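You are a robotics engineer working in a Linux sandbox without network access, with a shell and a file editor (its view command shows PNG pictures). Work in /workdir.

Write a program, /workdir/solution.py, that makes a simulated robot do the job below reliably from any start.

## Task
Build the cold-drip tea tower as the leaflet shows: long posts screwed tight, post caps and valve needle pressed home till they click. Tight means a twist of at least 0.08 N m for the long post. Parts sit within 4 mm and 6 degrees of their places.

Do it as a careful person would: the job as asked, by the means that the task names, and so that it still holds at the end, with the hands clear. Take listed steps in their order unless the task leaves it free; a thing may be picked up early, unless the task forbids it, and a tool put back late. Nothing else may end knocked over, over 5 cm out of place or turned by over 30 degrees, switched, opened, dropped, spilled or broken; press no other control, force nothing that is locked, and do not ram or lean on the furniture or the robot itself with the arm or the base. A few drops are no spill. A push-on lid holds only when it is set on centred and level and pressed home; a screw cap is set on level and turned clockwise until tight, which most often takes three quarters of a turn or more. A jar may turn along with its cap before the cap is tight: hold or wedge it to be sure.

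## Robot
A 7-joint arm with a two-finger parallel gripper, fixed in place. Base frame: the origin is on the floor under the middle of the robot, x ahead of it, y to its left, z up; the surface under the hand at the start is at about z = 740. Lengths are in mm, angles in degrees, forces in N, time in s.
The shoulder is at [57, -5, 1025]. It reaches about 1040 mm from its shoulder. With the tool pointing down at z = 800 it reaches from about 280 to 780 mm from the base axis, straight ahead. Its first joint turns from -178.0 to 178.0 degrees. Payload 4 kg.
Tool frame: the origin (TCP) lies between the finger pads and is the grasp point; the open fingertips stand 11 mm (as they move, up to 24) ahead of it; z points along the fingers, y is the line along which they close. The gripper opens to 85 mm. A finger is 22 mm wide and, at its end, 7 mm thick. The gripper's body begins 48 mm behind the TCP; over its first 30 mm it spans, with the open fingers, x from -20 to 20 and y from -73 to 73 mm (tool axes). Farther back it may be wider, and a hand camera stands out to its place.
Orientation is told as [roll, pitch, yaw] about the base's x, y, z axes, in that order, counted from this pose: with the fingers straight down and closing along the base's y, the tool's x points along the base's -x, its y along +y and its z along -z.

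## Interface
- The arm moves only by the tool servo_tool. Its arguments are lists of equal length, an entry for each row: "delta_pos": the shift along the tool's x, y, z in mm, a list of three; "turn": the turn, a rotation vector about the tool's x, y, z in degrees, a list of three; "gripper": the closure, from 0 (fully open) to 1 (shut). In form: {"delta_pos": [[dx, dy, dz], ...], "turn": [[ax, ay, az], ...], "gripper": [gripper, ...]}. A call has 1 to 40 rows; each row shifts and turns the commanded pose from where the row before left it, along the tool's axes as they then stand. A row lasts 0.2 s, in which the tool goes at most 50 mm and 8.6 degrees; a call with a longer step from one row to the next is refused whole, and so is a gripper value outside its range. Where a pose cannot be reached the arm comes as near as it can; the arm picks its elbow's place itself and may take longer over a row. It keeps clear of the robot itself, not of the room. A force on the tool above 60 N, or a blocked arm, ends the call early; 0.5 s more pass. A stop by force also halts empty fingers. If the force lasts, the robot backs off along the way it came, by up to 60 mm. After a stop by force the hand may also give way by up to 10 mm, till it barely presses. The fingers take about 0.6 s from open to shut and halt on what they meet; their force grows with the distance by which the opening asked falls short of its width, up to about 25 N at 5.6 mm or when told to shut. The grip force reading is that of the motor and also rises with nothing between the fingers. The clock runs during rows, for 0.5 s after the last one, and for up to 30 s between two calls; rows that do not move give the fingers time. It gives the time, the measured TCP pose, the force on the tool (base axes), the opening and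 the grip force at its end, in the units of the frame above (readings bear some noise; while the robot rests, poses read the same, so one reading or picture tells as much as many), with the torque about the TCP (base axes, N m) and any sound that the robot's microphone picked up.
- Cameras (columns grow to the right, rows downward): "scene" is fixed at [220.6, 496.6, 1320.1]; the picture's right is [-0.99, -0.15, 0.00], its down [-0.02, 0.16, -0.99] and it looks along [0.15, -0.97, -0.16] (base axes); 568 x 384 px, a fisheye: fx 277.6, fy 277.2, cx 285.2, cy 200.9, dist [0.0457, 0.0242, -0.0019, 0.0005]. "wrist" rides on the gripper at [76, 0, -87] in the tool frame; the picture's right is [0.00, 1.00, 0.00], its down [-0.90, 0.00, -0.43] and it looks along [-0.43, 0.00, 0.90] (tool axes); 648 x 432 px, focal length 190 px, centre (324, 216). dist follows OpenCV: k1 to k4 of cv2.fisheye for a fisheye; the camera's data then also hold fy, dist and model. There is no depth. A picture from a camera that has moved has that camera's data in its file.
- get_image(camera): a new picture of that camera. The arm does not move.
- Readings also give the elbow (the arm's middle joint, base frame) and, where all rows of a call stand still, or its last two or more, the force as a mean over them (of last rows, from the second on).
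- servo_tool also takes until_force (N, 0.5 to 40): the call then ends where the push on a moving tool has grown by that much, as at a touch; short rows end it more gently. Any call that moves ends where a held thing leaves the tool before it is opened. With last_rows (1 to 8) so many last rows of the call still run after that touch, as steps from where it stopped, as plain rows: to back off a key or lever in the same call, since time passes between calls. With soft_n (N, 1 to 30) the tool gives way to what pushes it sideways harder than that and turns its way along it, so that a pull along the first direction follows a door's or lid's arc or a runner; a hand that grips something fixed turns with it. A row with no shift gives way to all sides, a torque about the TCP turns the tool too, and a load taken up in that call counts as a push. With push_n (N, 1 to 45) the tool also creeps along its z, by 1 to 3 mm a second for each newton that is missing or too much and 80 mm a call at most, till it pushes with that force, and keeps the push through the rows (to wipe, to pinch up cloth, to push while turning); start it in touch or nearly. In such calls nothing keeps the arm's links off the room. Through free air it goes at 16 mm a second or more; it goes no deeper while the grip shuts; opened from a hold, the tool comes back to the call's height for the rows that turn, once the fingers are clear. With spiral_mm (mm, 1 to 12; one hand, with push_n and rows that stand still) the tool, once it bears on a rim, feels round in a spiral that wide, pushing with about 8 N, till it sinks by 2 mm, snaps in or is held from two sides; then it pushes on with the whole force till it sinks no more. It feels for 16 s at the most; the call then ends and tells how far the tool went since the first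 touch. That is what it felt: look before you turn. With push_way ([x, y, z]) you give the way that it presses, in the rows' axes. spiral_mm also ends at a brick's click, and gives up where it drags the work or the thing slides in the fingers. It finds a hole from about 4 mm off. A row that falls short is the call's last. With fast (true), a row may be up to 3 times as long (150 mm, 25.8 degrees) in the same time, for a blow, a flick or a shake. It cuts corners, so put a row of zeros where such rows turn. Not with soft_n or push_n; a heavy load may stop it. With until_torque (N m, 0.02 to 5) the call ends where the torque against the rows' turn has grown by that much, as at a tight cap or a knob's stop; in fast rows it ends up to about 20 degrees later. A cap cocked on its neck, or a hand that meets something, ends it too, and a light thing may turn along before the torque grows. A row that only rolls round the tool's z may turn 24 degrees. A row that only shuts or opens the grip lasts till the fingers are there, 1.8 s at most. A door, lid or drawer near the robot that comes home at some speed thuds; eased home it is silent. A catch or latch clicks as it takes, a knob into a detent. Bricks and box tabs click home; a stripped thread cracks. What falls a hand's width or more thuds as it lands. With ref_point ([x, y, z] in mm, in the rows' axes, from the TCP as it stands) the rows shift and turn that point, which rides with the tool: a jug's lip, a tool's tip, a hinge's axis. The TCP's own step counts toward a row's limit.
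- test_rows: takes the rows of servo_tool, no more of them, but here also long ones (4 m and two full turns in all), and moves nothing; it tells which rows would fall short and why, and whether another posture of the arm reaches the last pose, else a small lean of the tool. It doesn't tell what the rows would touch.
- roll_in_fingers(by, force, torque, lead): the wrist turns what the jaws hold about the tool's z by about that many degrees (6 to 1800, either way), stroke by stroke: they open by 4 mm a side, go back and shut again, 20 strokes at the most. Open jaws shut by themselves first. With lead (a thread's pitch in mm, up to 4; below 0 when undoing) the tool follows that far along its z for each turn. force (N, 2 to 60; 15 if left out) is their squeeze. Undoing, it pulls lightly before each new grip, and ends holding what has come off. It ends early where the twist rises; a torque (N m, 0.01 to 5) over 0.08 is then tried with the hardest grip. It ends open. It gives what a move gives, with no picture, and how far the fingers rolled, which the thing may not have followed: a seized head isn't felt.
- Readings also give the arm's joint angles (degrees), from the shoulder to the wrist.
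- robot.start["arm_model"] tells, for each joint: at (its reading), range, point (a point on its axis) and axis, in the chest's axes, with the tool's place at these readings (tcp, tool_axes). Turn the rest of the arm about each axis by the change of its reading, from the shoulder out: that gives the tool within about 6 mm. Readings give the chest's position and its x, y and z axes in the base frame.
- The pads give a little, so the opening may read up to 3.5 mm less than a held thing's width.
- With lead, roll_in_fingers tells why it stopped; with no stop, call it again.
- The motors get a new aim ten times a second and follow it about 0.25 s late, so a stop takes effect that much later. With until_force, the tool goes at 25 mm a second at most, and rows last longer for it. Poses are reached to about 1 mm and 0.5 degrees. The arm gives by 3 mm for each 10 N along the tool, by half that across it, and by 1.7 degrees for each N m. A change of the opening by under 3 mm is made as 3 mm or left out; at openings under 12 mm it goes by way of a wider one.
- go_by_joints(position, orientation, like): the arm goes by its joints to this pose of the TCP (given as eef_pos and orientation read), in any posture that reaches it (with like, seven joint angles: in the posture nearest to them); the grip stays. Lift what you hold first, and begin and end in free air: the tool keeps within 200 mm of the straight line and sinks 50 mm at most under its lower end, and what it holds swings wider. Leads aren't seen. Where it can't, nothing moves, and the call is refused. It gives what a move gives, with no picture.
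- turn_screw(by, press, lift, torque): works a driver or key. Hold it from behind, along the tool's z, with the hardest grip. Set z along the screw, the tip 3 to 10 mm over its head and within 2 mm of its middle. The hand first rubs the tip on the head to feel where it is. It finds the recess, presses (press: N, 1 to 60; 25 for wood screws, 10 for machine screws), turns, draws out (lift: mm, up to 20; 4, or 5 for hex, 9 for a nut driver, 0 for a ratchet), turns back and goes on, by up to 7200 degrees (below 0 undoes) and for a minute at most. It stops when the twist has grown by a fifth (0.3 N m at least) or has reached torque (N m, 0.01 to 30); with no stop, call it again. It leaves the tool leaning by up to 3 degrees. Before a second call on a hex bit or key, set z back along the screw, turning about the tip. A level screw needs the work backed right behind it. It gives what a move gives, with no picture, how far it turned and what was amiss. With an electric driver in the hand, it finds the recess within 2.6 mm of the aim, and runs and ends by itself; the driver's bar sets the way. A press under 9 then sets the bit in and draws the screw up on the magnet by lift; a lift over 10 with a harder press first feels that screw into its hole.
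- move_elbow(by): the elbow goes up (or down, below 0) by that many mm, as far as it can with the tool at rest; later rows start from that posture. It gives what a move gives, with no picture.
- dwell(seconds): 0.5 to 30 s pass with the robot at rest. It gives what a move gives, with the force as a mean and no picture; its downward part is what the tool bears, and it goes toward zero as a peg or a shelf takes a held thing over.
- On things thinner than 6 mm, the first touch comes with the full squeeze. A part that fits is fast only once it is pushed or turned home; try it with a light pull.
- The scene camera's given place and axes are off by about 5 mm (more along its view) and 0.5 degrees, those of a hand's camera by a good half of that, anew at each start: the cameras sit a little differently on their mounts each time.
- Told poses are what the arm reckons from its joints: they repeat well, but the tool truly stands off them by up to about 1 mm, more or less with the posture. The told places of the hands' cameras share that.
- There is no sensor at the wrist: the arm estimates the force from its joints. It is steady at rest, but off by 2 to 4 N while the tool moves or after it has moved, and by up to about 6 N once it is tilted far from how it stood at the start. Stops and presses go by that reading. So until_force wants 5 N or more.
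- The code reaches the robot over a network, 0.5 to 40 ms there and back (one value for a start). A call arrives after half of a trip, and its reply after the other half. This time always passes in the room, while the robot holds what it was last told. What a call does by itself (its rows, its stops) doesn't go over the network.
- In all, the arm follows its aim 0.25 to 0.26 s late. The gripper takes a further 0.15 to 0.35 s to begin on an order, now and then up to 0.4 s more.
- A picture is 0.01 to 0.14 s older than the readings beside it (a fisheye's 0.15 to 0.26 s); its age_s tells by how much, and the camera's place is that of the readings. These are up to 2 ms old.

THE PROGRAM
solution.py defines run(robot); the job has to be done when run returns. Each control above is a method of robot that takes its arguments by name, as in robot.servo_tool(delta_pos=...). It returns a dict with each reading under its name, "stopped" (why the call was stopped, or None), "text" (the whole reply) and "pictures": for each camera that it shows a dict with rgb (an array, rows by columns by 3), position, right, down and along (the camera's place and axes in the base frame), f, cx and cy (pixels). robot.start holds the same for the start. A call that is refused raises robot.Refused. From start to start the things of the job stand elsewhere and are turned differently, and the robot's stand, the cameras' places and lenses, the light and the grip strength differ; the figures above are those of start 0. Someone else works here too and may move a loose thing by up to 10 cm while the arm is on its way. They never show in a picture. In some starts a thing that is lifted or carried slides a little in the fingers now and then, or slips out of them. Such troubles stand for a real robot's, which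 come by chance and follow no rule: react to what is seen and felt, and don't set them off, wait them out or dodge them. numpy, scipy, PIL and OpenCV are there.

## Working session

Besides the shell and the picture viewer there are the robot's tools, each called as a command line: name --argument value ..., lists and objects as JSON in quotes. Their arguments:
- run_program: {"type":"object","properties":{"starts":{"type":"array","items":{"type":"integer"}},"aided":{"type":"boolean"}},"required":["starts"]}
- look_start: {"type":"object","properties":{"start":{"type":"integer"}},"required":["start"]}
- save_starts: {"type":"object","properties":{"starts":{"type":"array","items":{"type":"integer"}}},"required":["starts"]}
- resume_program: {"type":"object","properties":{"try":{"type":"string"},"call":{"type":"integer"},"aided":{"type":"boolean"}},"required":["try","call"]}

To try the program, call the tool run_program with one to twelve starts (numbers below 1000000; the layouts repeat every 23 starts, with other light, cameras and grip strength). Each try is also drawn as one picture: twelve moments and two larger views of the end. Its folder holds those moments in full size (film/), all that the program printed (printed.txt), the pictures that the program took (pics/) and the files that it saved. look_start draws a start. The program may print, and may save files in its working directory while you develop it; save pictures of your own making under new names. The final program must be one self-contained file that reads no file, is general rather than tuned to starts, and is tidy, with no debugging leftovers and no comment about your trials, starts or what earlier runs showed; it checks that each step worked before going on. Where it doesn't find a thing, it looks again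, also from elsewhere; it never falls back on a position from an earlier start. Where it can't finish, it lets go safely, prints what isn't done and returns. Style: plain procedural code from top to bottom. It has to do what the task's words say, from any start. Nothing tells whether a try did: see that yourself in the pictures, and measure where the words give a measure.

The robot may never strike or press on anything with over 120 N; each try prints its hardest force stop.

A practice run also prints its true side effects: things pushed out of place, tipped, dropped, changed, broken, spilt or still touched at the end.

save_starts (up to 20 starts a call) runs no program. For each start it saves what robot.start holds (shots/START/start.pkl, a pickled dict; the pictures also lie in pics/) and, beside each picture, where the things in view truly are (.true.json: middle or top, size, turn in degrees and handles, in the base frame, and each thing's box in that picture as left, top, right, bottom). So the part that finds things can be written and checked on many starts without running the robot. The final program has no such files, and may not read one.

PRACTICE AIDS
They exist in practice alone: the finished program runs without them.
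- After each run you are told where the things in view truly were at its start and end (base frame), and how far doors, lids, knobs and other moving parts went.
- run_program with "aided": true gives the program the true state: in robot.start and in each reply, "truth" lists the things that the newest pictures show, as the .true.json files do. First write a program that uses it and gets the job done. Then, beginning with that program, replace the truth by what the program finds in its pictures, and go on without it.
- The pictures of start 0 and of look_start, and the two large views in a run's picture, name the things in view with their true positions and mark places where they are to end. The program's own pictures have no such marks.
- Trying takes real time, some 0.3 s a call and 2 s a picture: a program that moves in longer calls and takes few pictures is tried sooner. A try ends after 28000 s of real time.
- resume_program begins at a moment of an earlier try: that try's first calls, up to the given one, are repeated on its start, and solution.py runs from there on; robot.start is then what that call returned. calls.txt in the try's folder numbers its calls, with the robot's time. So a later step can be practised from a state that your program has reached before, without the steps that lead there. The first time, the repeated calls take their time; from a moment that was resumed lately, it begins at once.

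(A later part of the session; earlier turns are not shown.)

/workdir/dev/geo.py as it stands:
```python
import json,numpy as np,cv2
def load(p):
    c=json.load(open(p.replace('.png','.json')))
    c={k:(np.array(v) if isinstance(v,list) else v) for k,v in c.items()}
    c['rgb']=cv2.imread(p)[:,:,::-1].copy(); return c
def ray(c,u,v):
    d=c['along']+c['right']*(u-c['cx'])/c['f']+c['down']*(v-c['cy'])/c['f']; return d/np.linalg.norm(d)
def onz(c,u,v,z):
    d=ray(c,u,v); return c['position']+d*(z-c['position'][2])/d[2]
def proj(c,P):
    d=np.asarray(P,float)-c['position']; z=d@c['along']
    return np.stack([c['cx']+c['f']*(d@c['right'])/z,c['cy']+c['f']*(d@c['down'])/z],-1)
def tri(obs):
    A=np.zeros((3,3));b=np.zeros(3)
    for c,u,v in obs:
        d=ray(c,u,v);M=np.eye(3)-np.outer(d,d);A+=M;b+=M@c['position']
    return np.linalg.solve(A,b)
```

View /workdir/v/a.png

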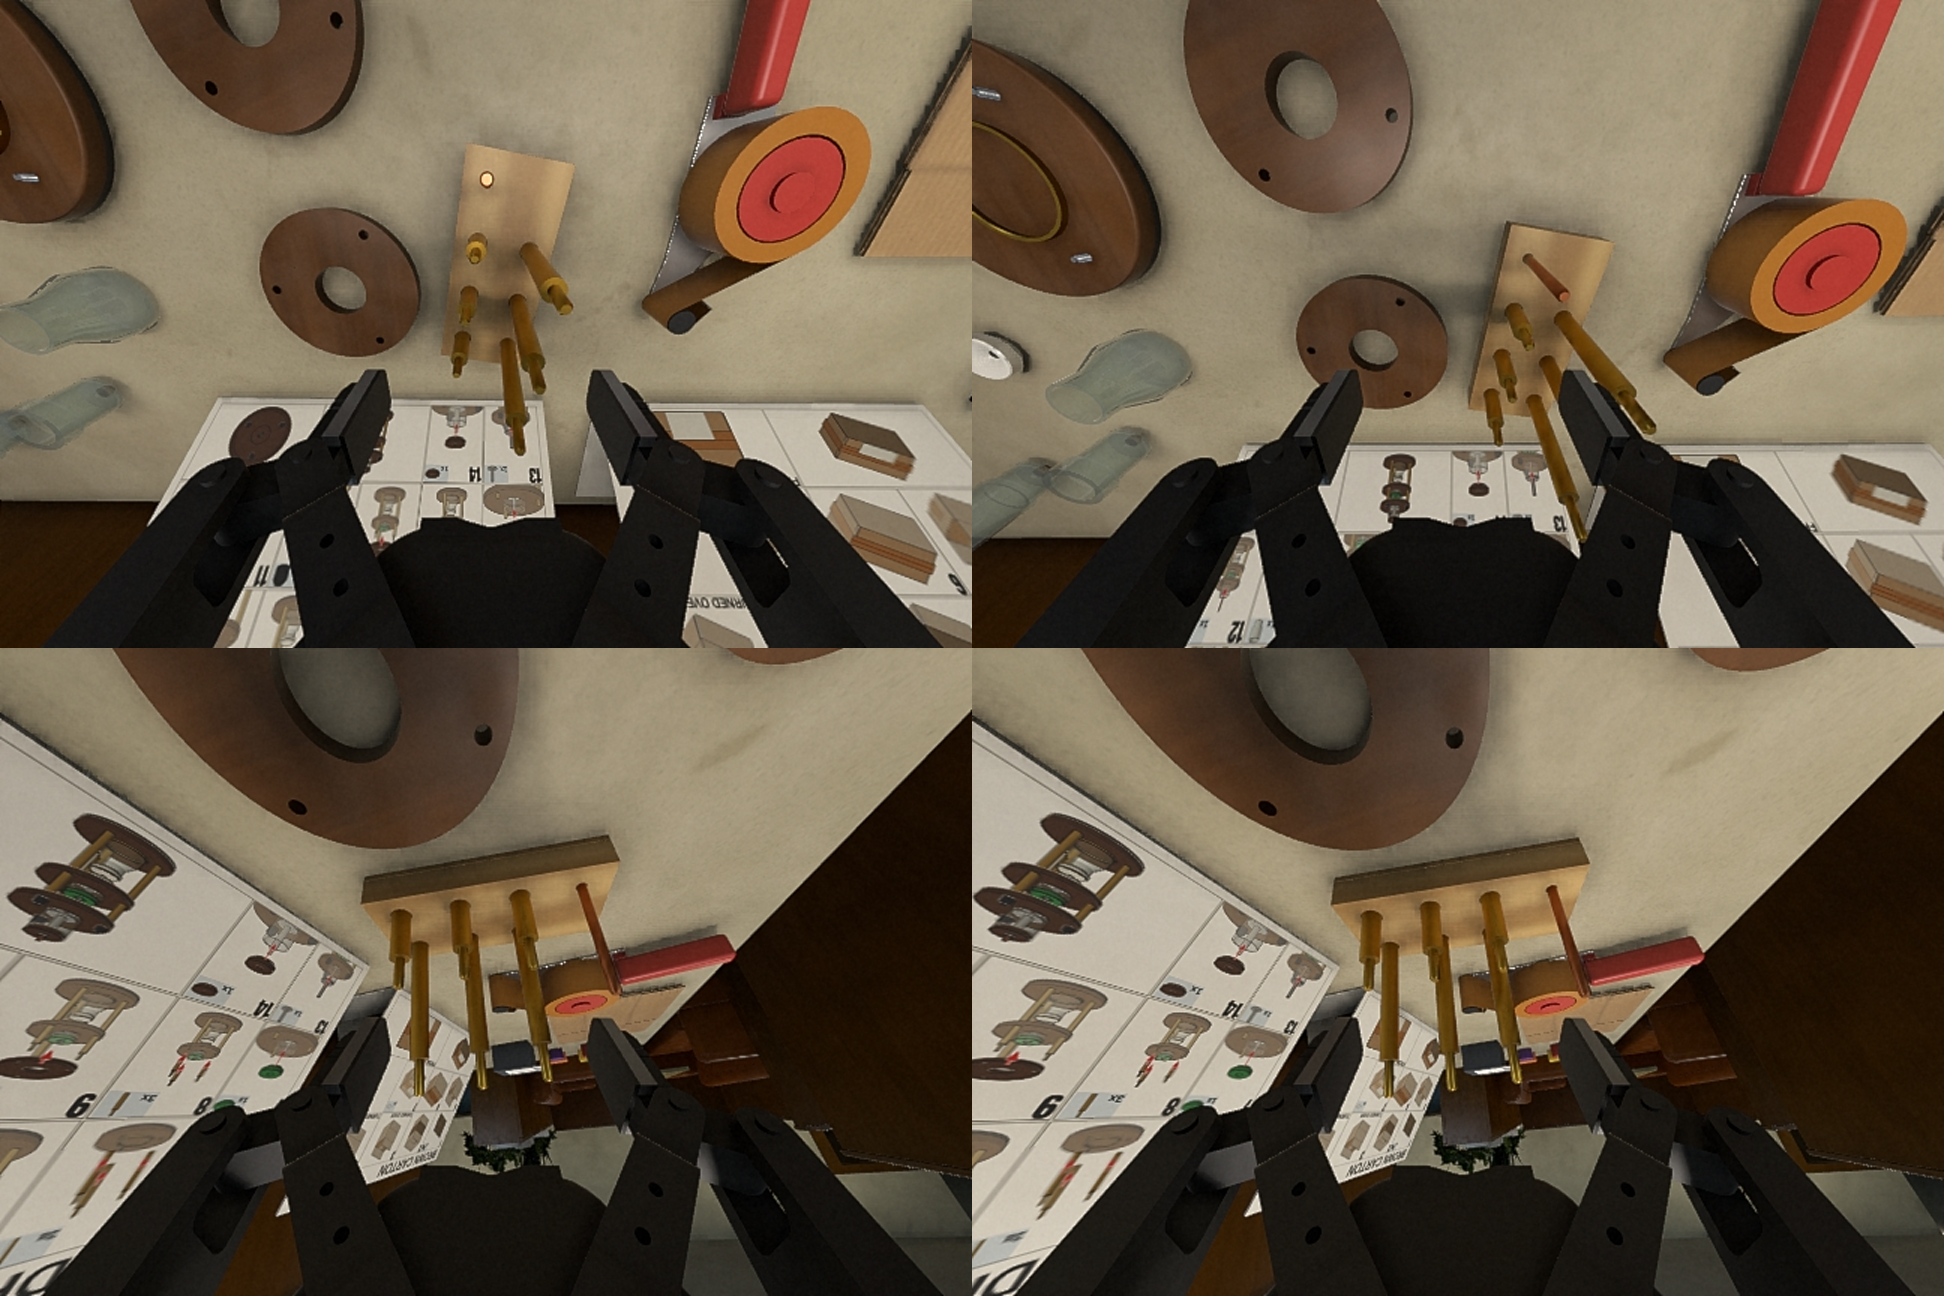

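View /workdir/v/b.png

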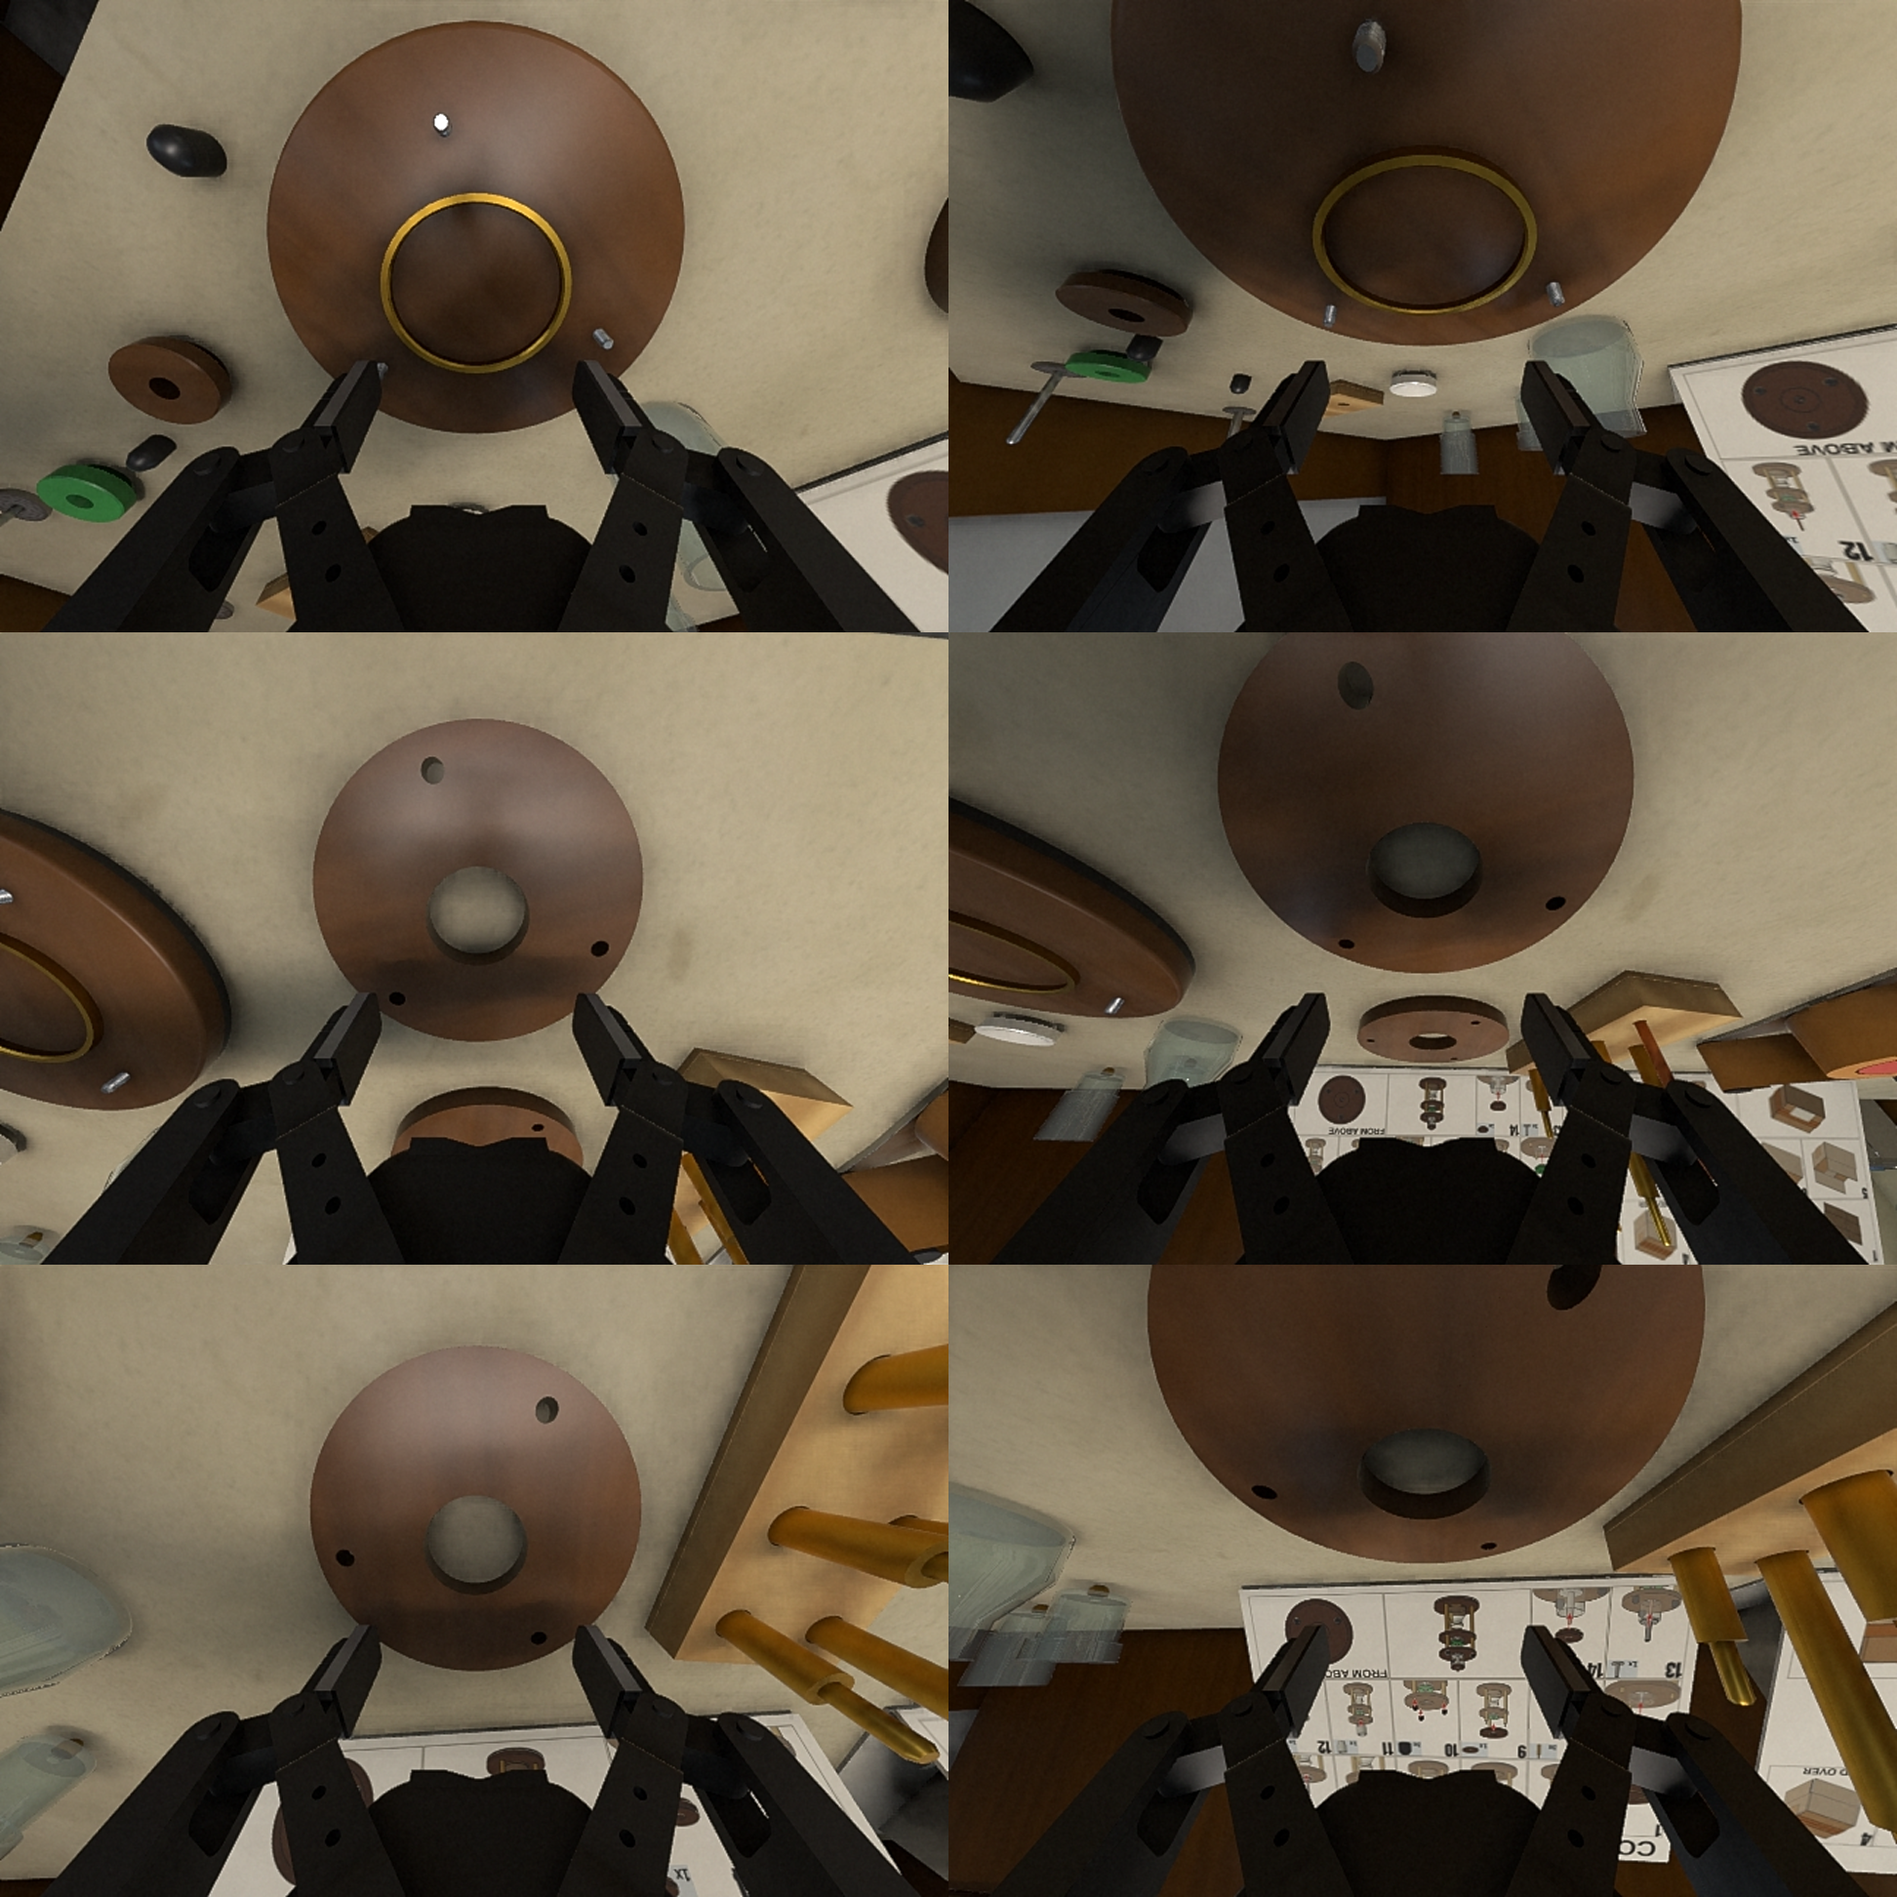

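View /workdir/v/c.png

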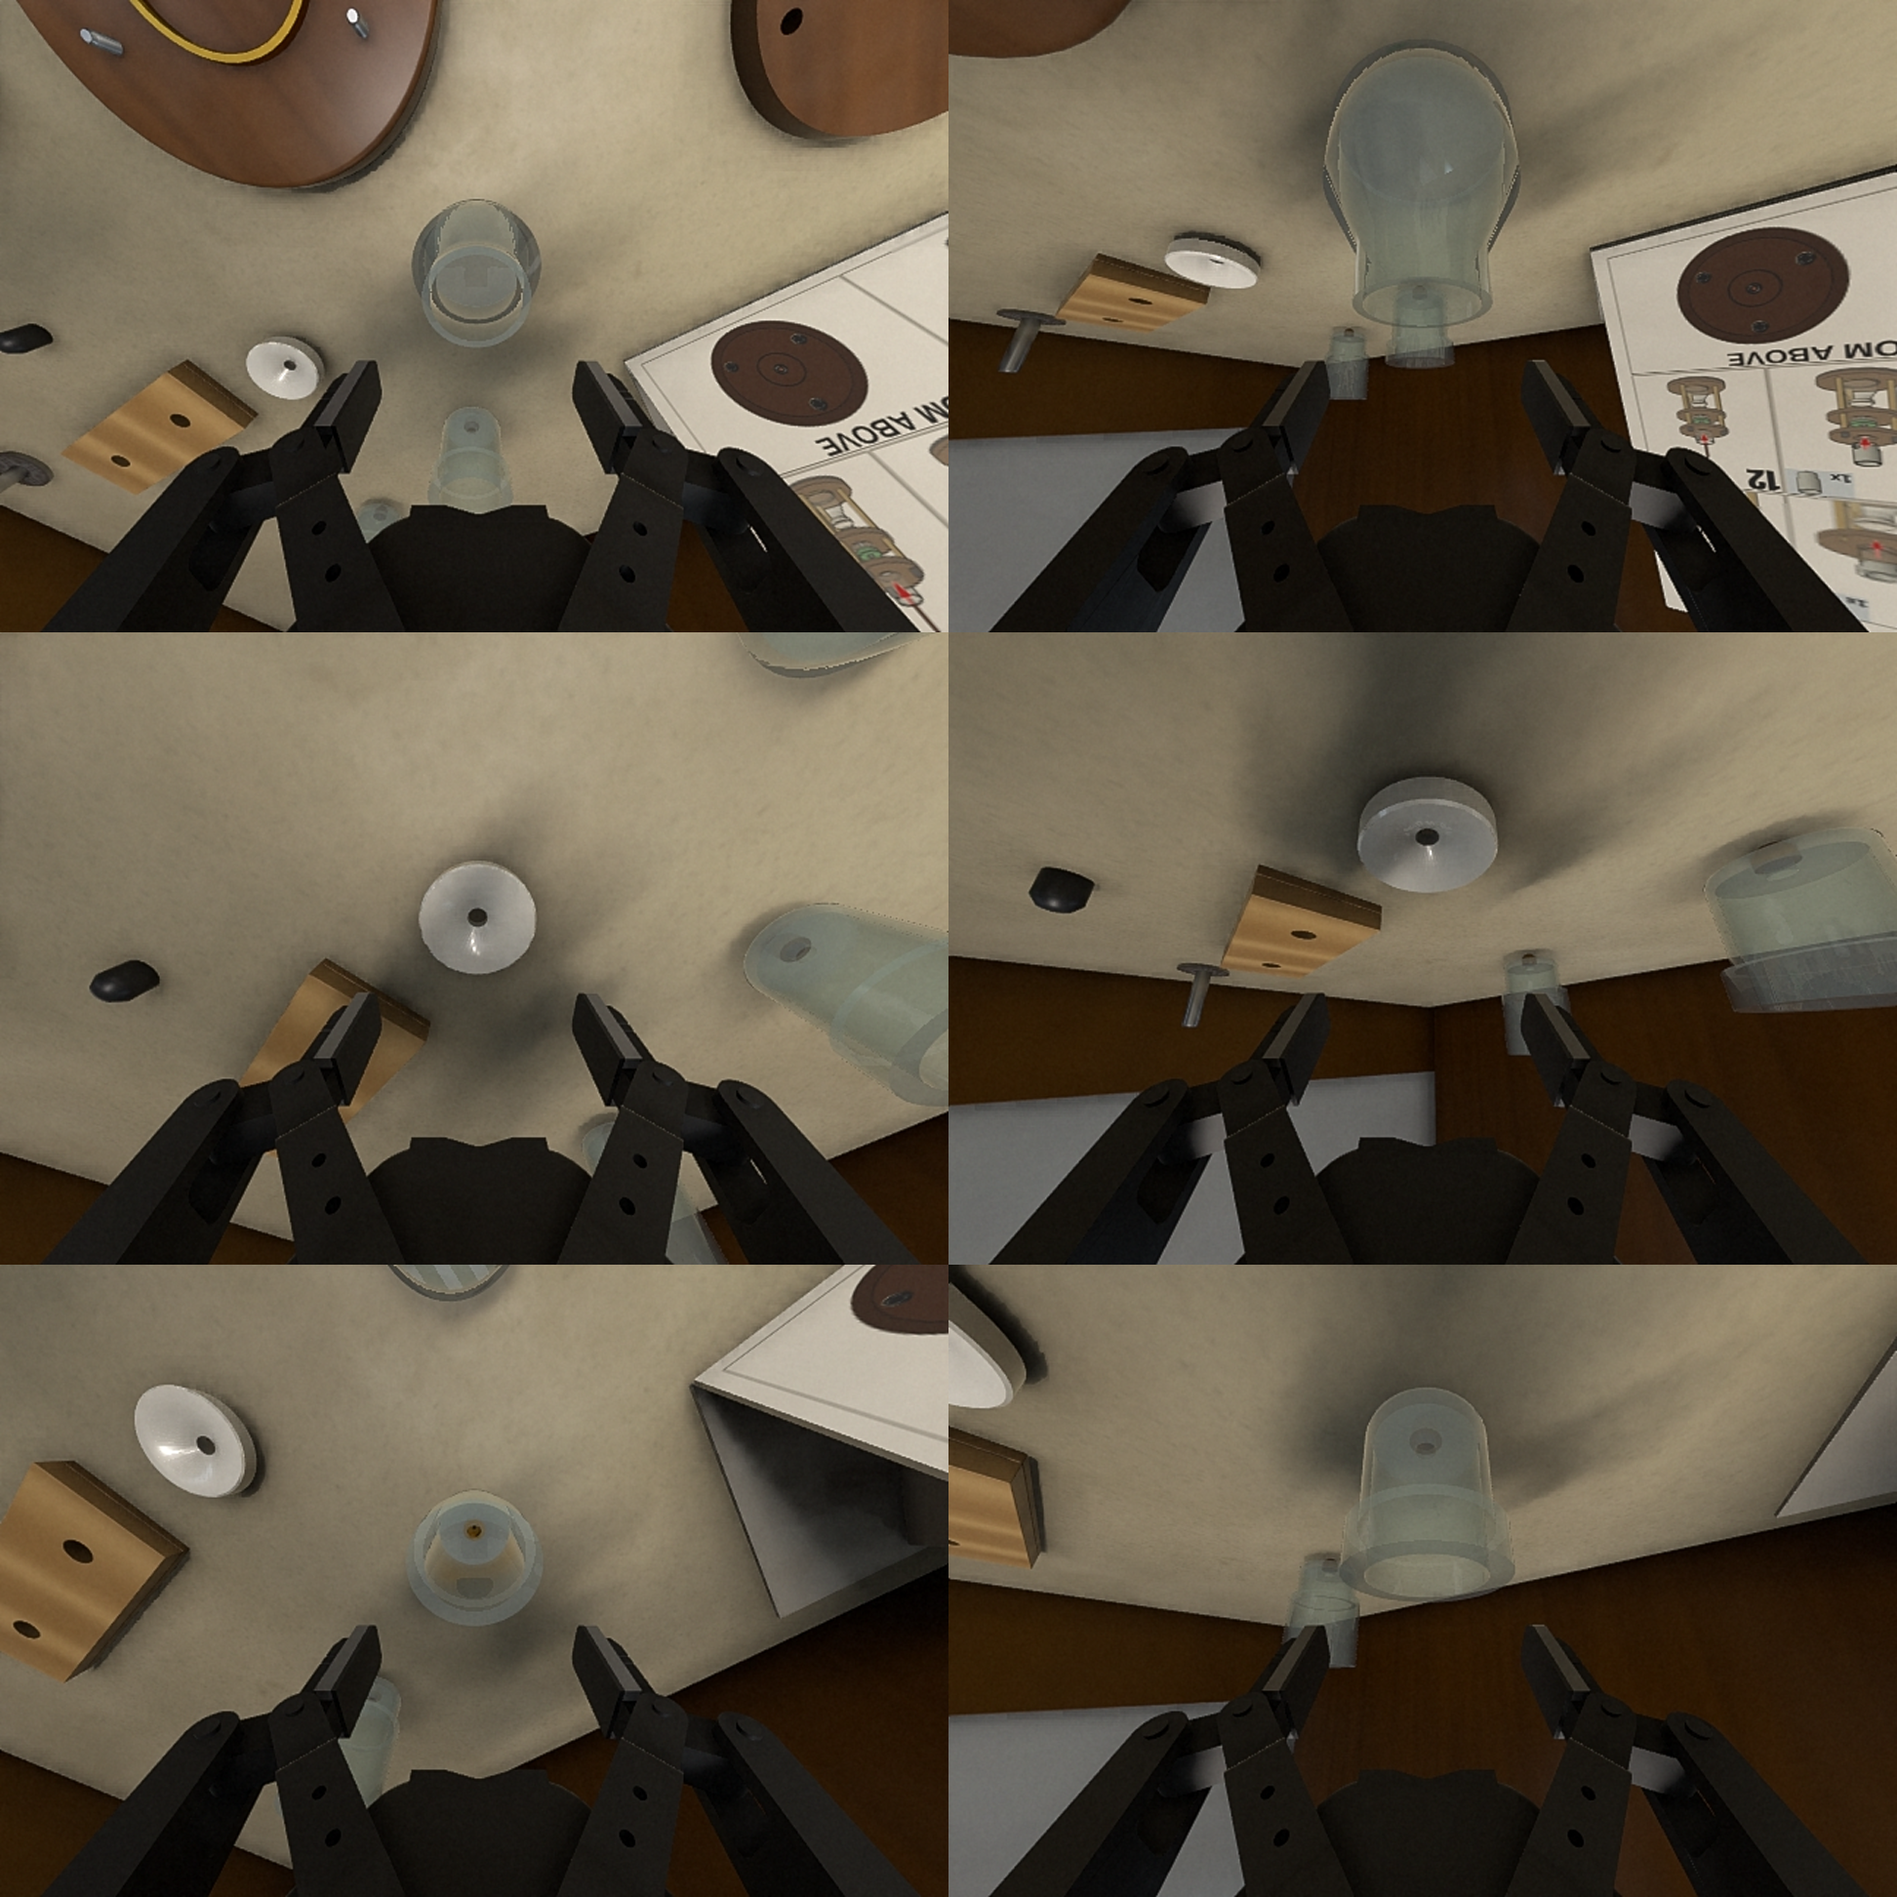

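View /workdir/v/d.png

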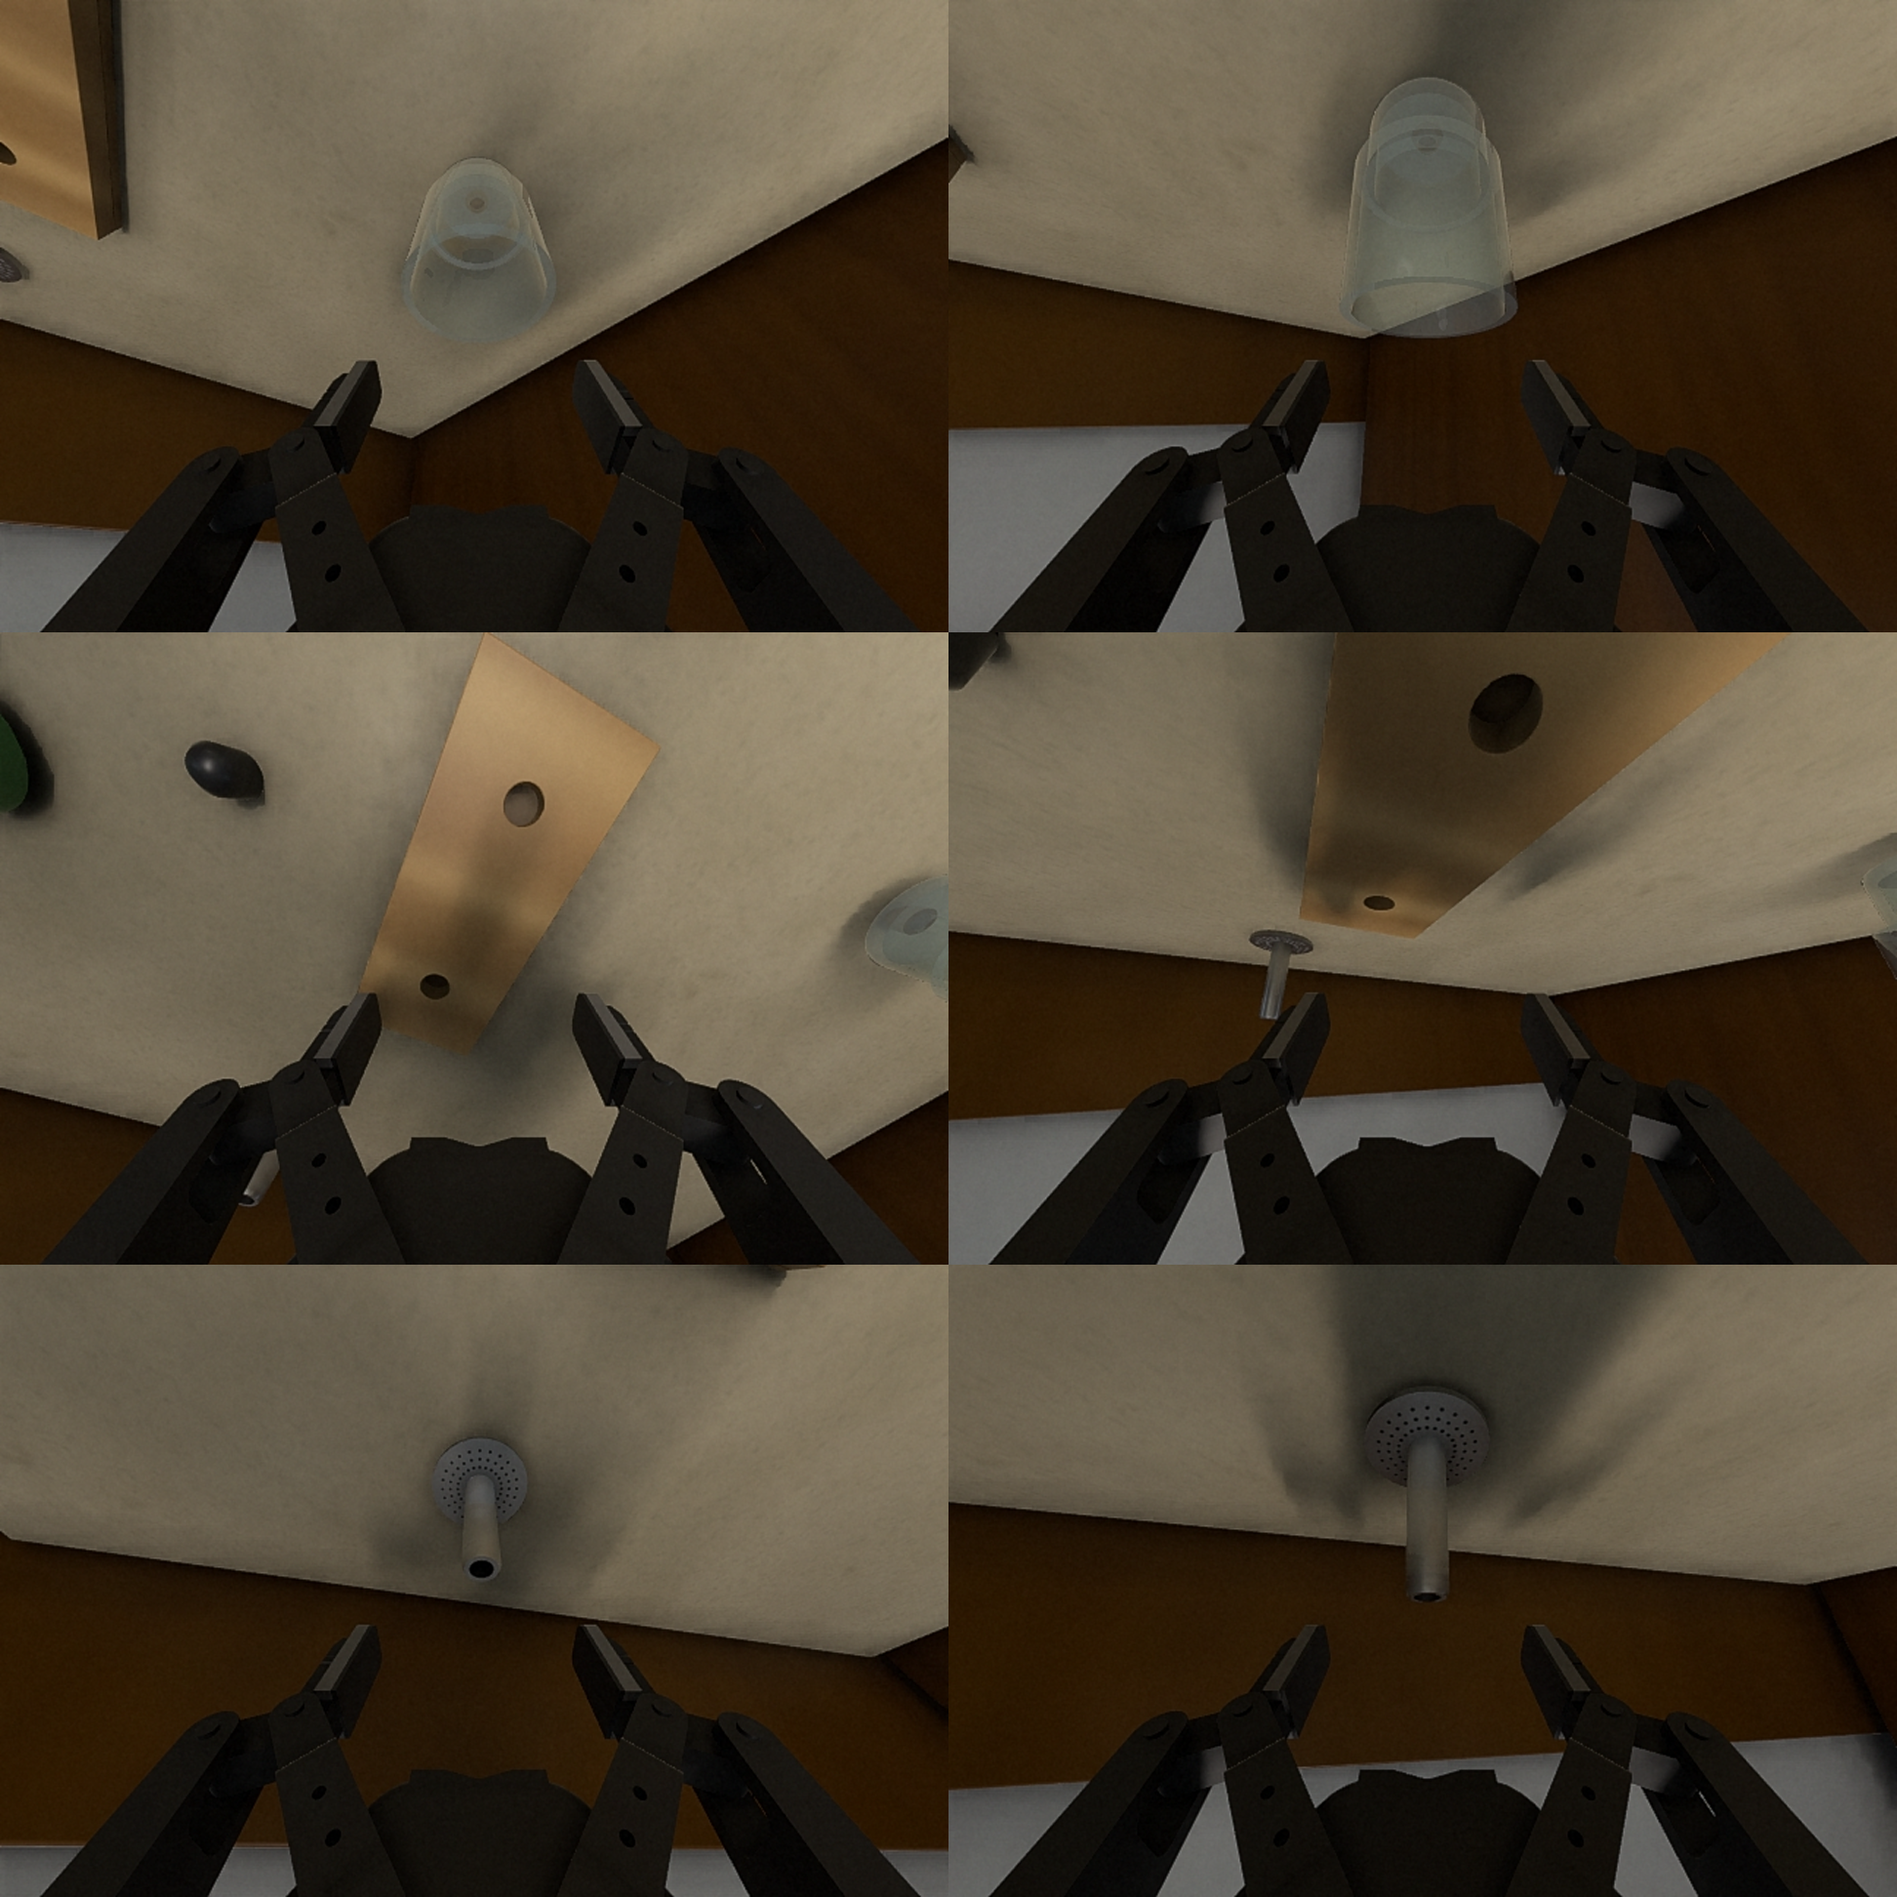

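View /workdir/v/e.png

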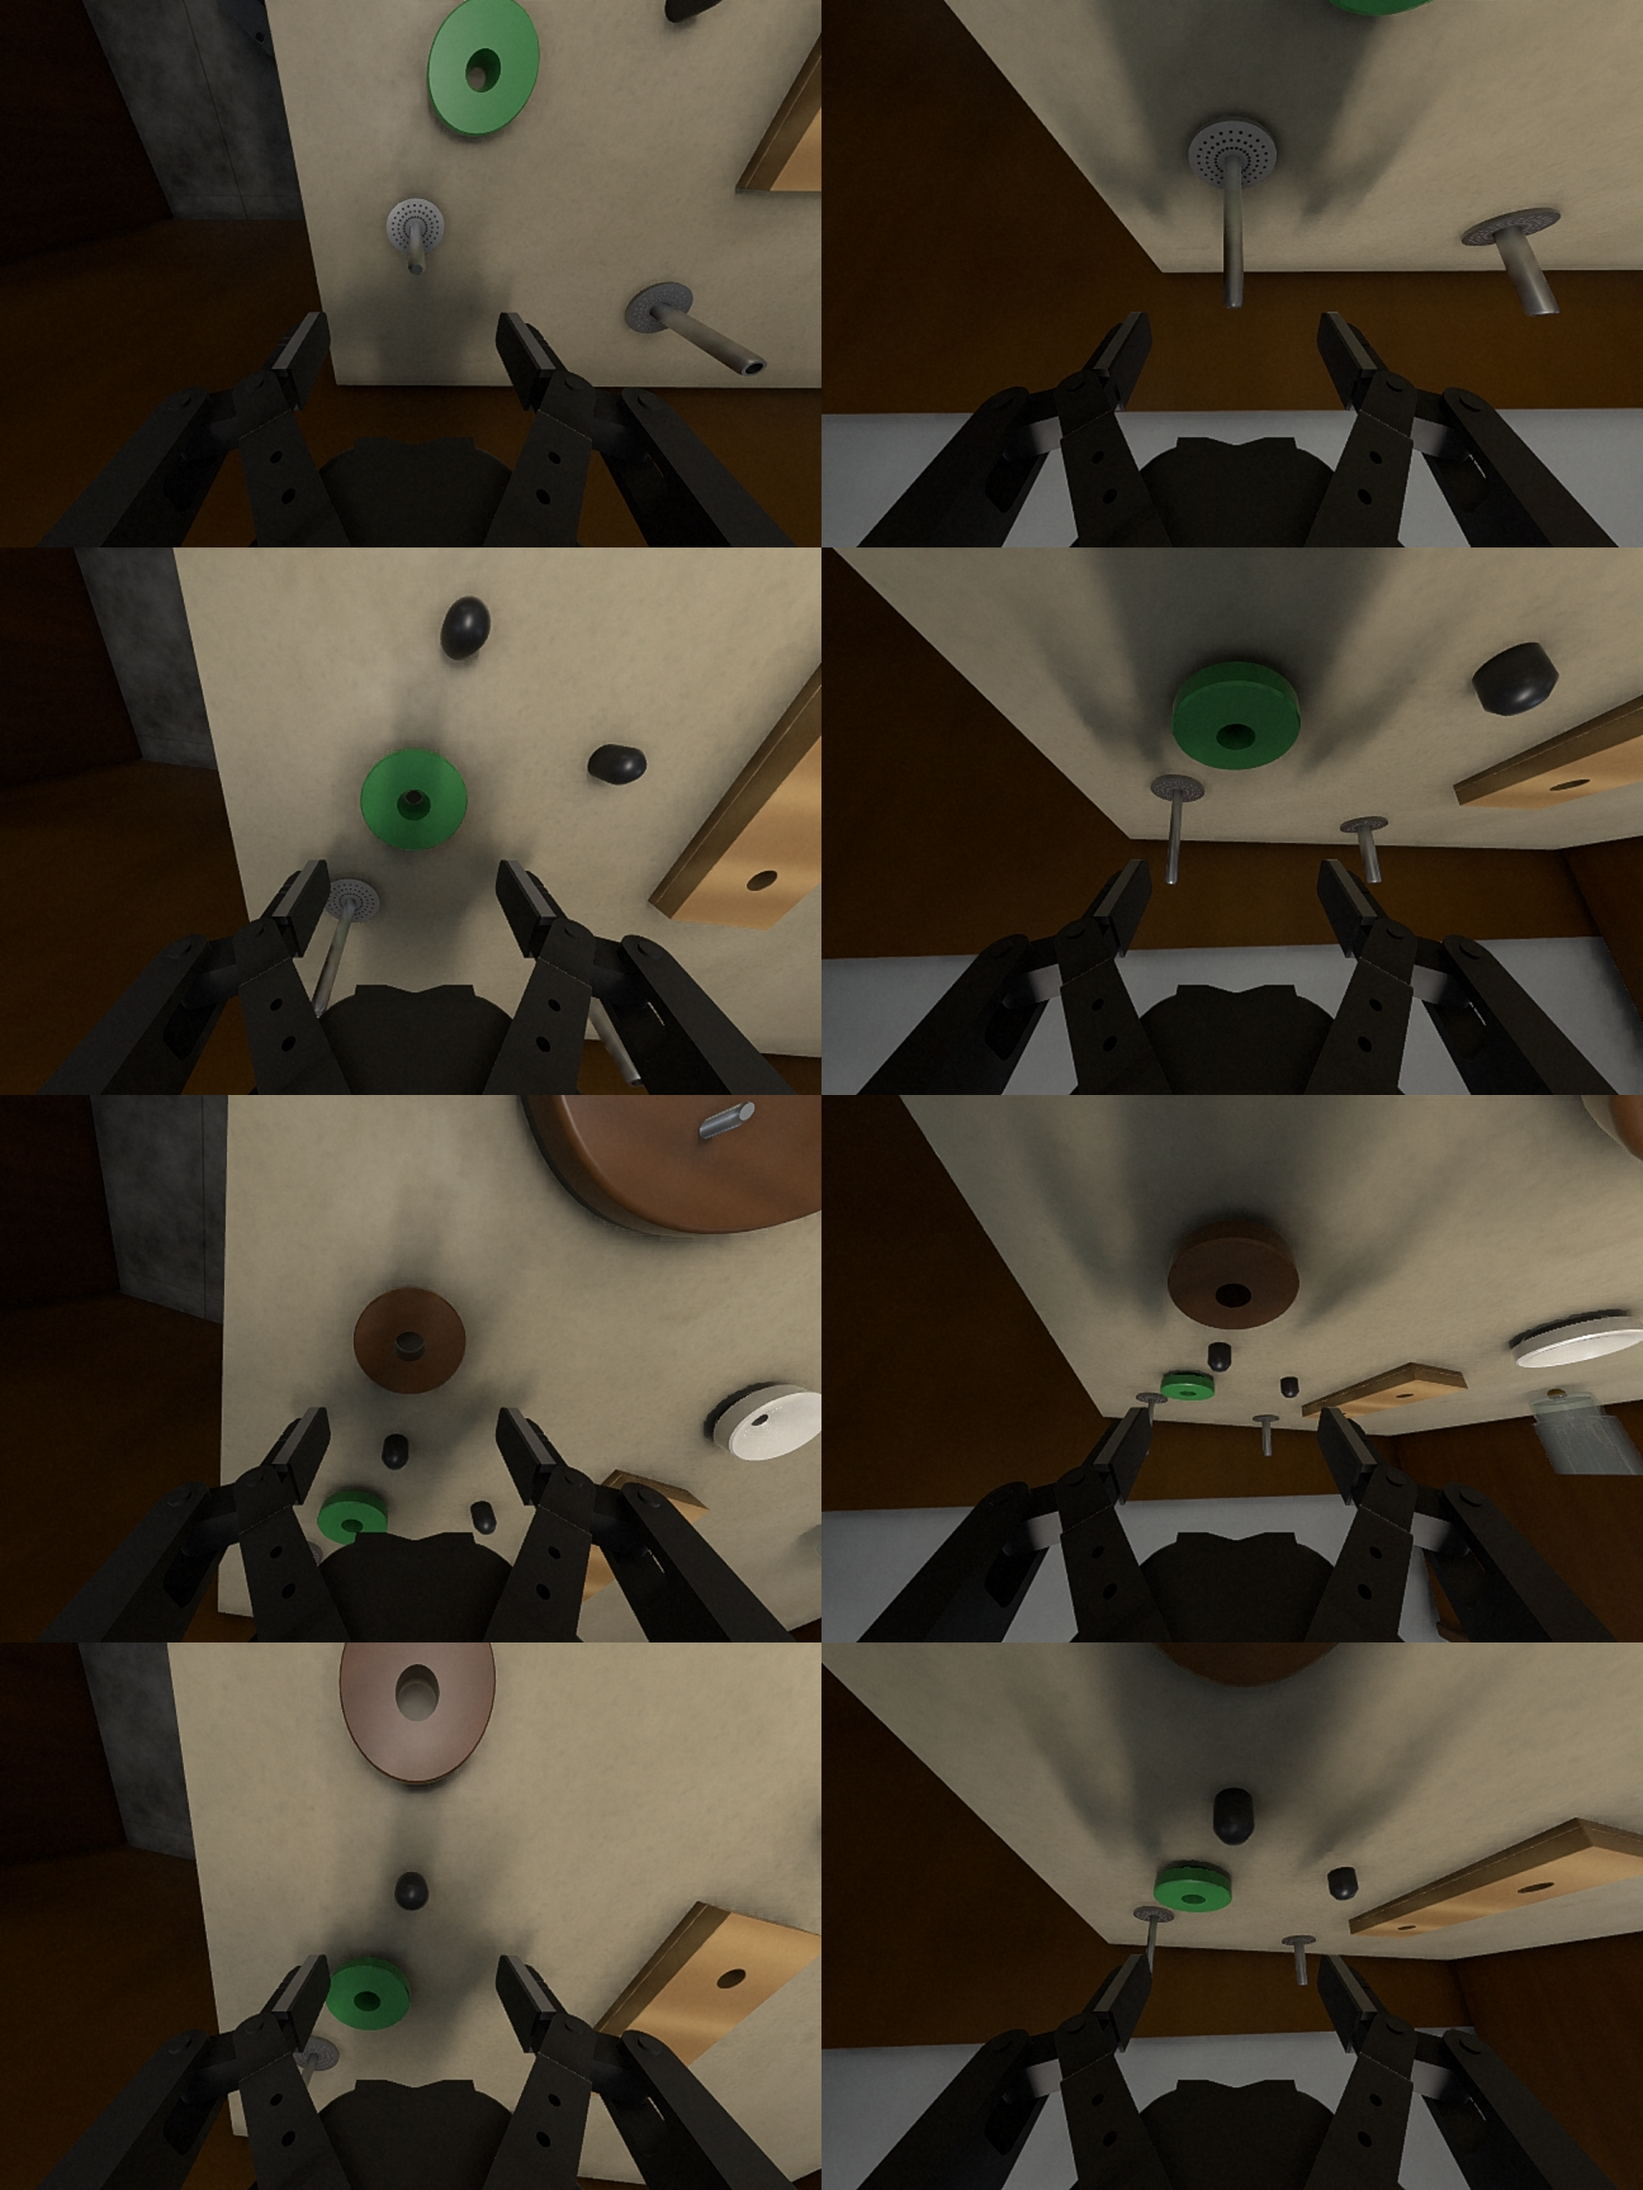

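```bash
cd /workdir; cat > dev/meas.py <<'E'
import sys;sys.path.insert(0,'dev')
from geo import *
from scipy.optimize import least_squares
from scipy.ndimage import map_coordinates,gaussian_filter
from scipy.spatial.transform import Rotation as Rot
np.set_printoptions(precision=2,suppress=True,linewidth=150)
def L(n,run='006_start2'): return load(f'runs/{run}/pics/{n:03d}_wrist.png')
def corr(c,k):
    B=np.stack([c['right'],c['down'],c['along']],1)
    u,_,vt=np.linalg.svd(B);B=u@vt
    B2=B@Rot.from_rotvec(np.radians(k[3:6])).as_matrix()
    return dict(c,position=c['position']+B@k[:3],right=B2[:,0],down=B2[:,1],along=B2[:,2],f=c['f']*(1+k[6]/100))
def circ(x,y,z,r,a): return np.stack([x+r*np.cos(a),y+r*np.sin(a),z+0*a],-1)
def edges(c,p,a,w):
    q=proj(c,circ(*p,a));t=proj(c,circ(*p,a+1e-3))-q;t/=np.linalg.norm(t,axis=1)[:,None];n=np.stack([t[:,1],-t[:,0]],1)
    s=np.arange(-w-1,w+1.01,.25)
    pts=q[:,None]+s[None,:,None]*n[:,None]
    im=c.setdefault('sm',gaussian_filter(np.sqrt(c['rgb'].astype(float)),(.6,.6,0)))
    v=np.stack([map_coordinates(im[...,k],[pts[...,1]-.5,pts[...,0]-.5],order=3,mode='nearest') for k in range(3)],-1)
    g=np.linalg.norm(v[:,4:]-v[:,:-4],axis=-1);s=s[2:-2]
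    i=np.clip(g.argmax(1),1,len(s)-2);r=np.arange(len(a))
    d=(g[r,i-1]-g[r,i+1])/(2*(g[r,i-1]-2*g[r,i]+g[r,i+1])-1e-9)
    e=q+(s[i]+np.clip(d,-1,1)*.25)[:,None]*n
    ok=(q[:,0]>5)&(q[:,0]<643)&(q[:,1]>5)&((q[:,1]<243)|((abs(q[:,0]-324)<62)&(q[:,1]<340)))
    return a[ok],e[ok],n[ok]
def fit(items,k0,freek=True,ws=(5,3,1.5,1.5),fix=None):
    # items: list of (p0,[cams])
    x=np.r_[k0,np.concatenate([it[0] for it in items])].astype(float);x0=x.copy()
    for w in ws:
        obs=[]
        for j,it in enumerate(items):
            for c in it[1]:
                c.setdefault('sm',gaussian_filter(np.sqrt(c['rgb'].astype(float)),(.6,.6,0)))
                obs.append((j,c)+edges(corr(c,x[:7]),x[7+4*j:11+4*j],np.linspace(0,6.283,int(max(24,it[0][3]*2)),endpoint=False),w))
        def res(x):
            r=[((proj(corr(c,x[:7]),circ(*x[7+4*j:11+4*j],a))-e)*n).sum(1) for j,c,a,e,n in obs]
            r.append((x[:7]-k0)*(np.array([.1,.1,.1,.5,.5,.5,.3]) if freek else 1e3))
            r.append((x[7:]-x0[7:])*(0.02 if fix is None else fix))
            return np.concatenate(r)
        s=least_squares(res,x,loss='cauchy',f_scale=.3);x=s.x
    print('median res',np.median(abs(s.fun)))
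    return x[:7],x[7:].reshape(-1,4)
def draw(c,circles,out=None,sc=4,pad=15,center=None):
    Q=[proj(c,circ(*p,np.linspace(0,6.283,120))) for p in circles]
    A=np.concatenate(Q);lo=np.maximum(A.min(0)-pad,0).astype(int);hi=np.minimum(A.max(0)+pad,[648,432]).astype(int)
    im=c['rgb'][lo[1]:hi[1],lo[0]:hi[0],::-1].astype(float);im=np.clip(im*230/np.percentile(im,99),0,255).astype(np.uint8)
    im=cv2.resize(im,None,fx=sc,fy=sc,interpolation=cv2.INTER_CUBIC)
    for q in Q:
        for p in q[::2]: cv2.circle(im,tuple(np.round(((p-lo)*sc-.5)*16).astype(int)),12,(0,0,255),-1,cv2.LINE_AA,4)
    if out: cv2.imwrite(out,im)
    return im
def hcat(ims,out):
    h=max(i.shape[0] for i in ims);cv2.imwrite(out,np.hstack([np.pad(i,((0,h-i.shape[0]),(0,4),(0,0))) for i in ims]))
E
cat > dev/m1.py <<'E'
from meas import *
C={n:L(n) for n in (3,5,8,15,17,22,24,29,31,36,38,43,45,50,52,57,59,64,67,72,74,79,81,86,88,93,96,100,103)}
items=[([344,154,755,77.5],[C[22],C[24],C[5]]),([562,177,755,77.5],[C[29],C[31],C[3],C[8]]),([344,154,755,25],[C[22],C[24],C[5]]),([562,177,755,25],[C[29],C[31],C[3],C[8]]),
([337,-432,757,28.5],[C[86],C[88],C[79]]),([330,-272,757,30],[C[93],C[96]]),([567,-246,757,27],[C[43],C[45]])]
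k,p=fit(items,np.zeros(7));print(k);print(p)
np.save('dev/k2.npy',k)
E
python3 dev/m1.py
```

```text
median res 0.14813127319653044
[-0.46  0.5  -0.72 -0.15 -0.23 -0.12 -0.23]
[[ 344.66  154.34  754.51   80.26]
 [ 562.43  177.3   754.47   80.42]
 [ 344.71  154.46  754.64   25.94]
 [ 562.52  177.34  754.57   25.94]
 [ 338.06 -432.42  755.53   28.62]
 [ 330.31 -272.22  756.19   29.88]
 [ 567.89 -245.64  756.65   26.92]]
```

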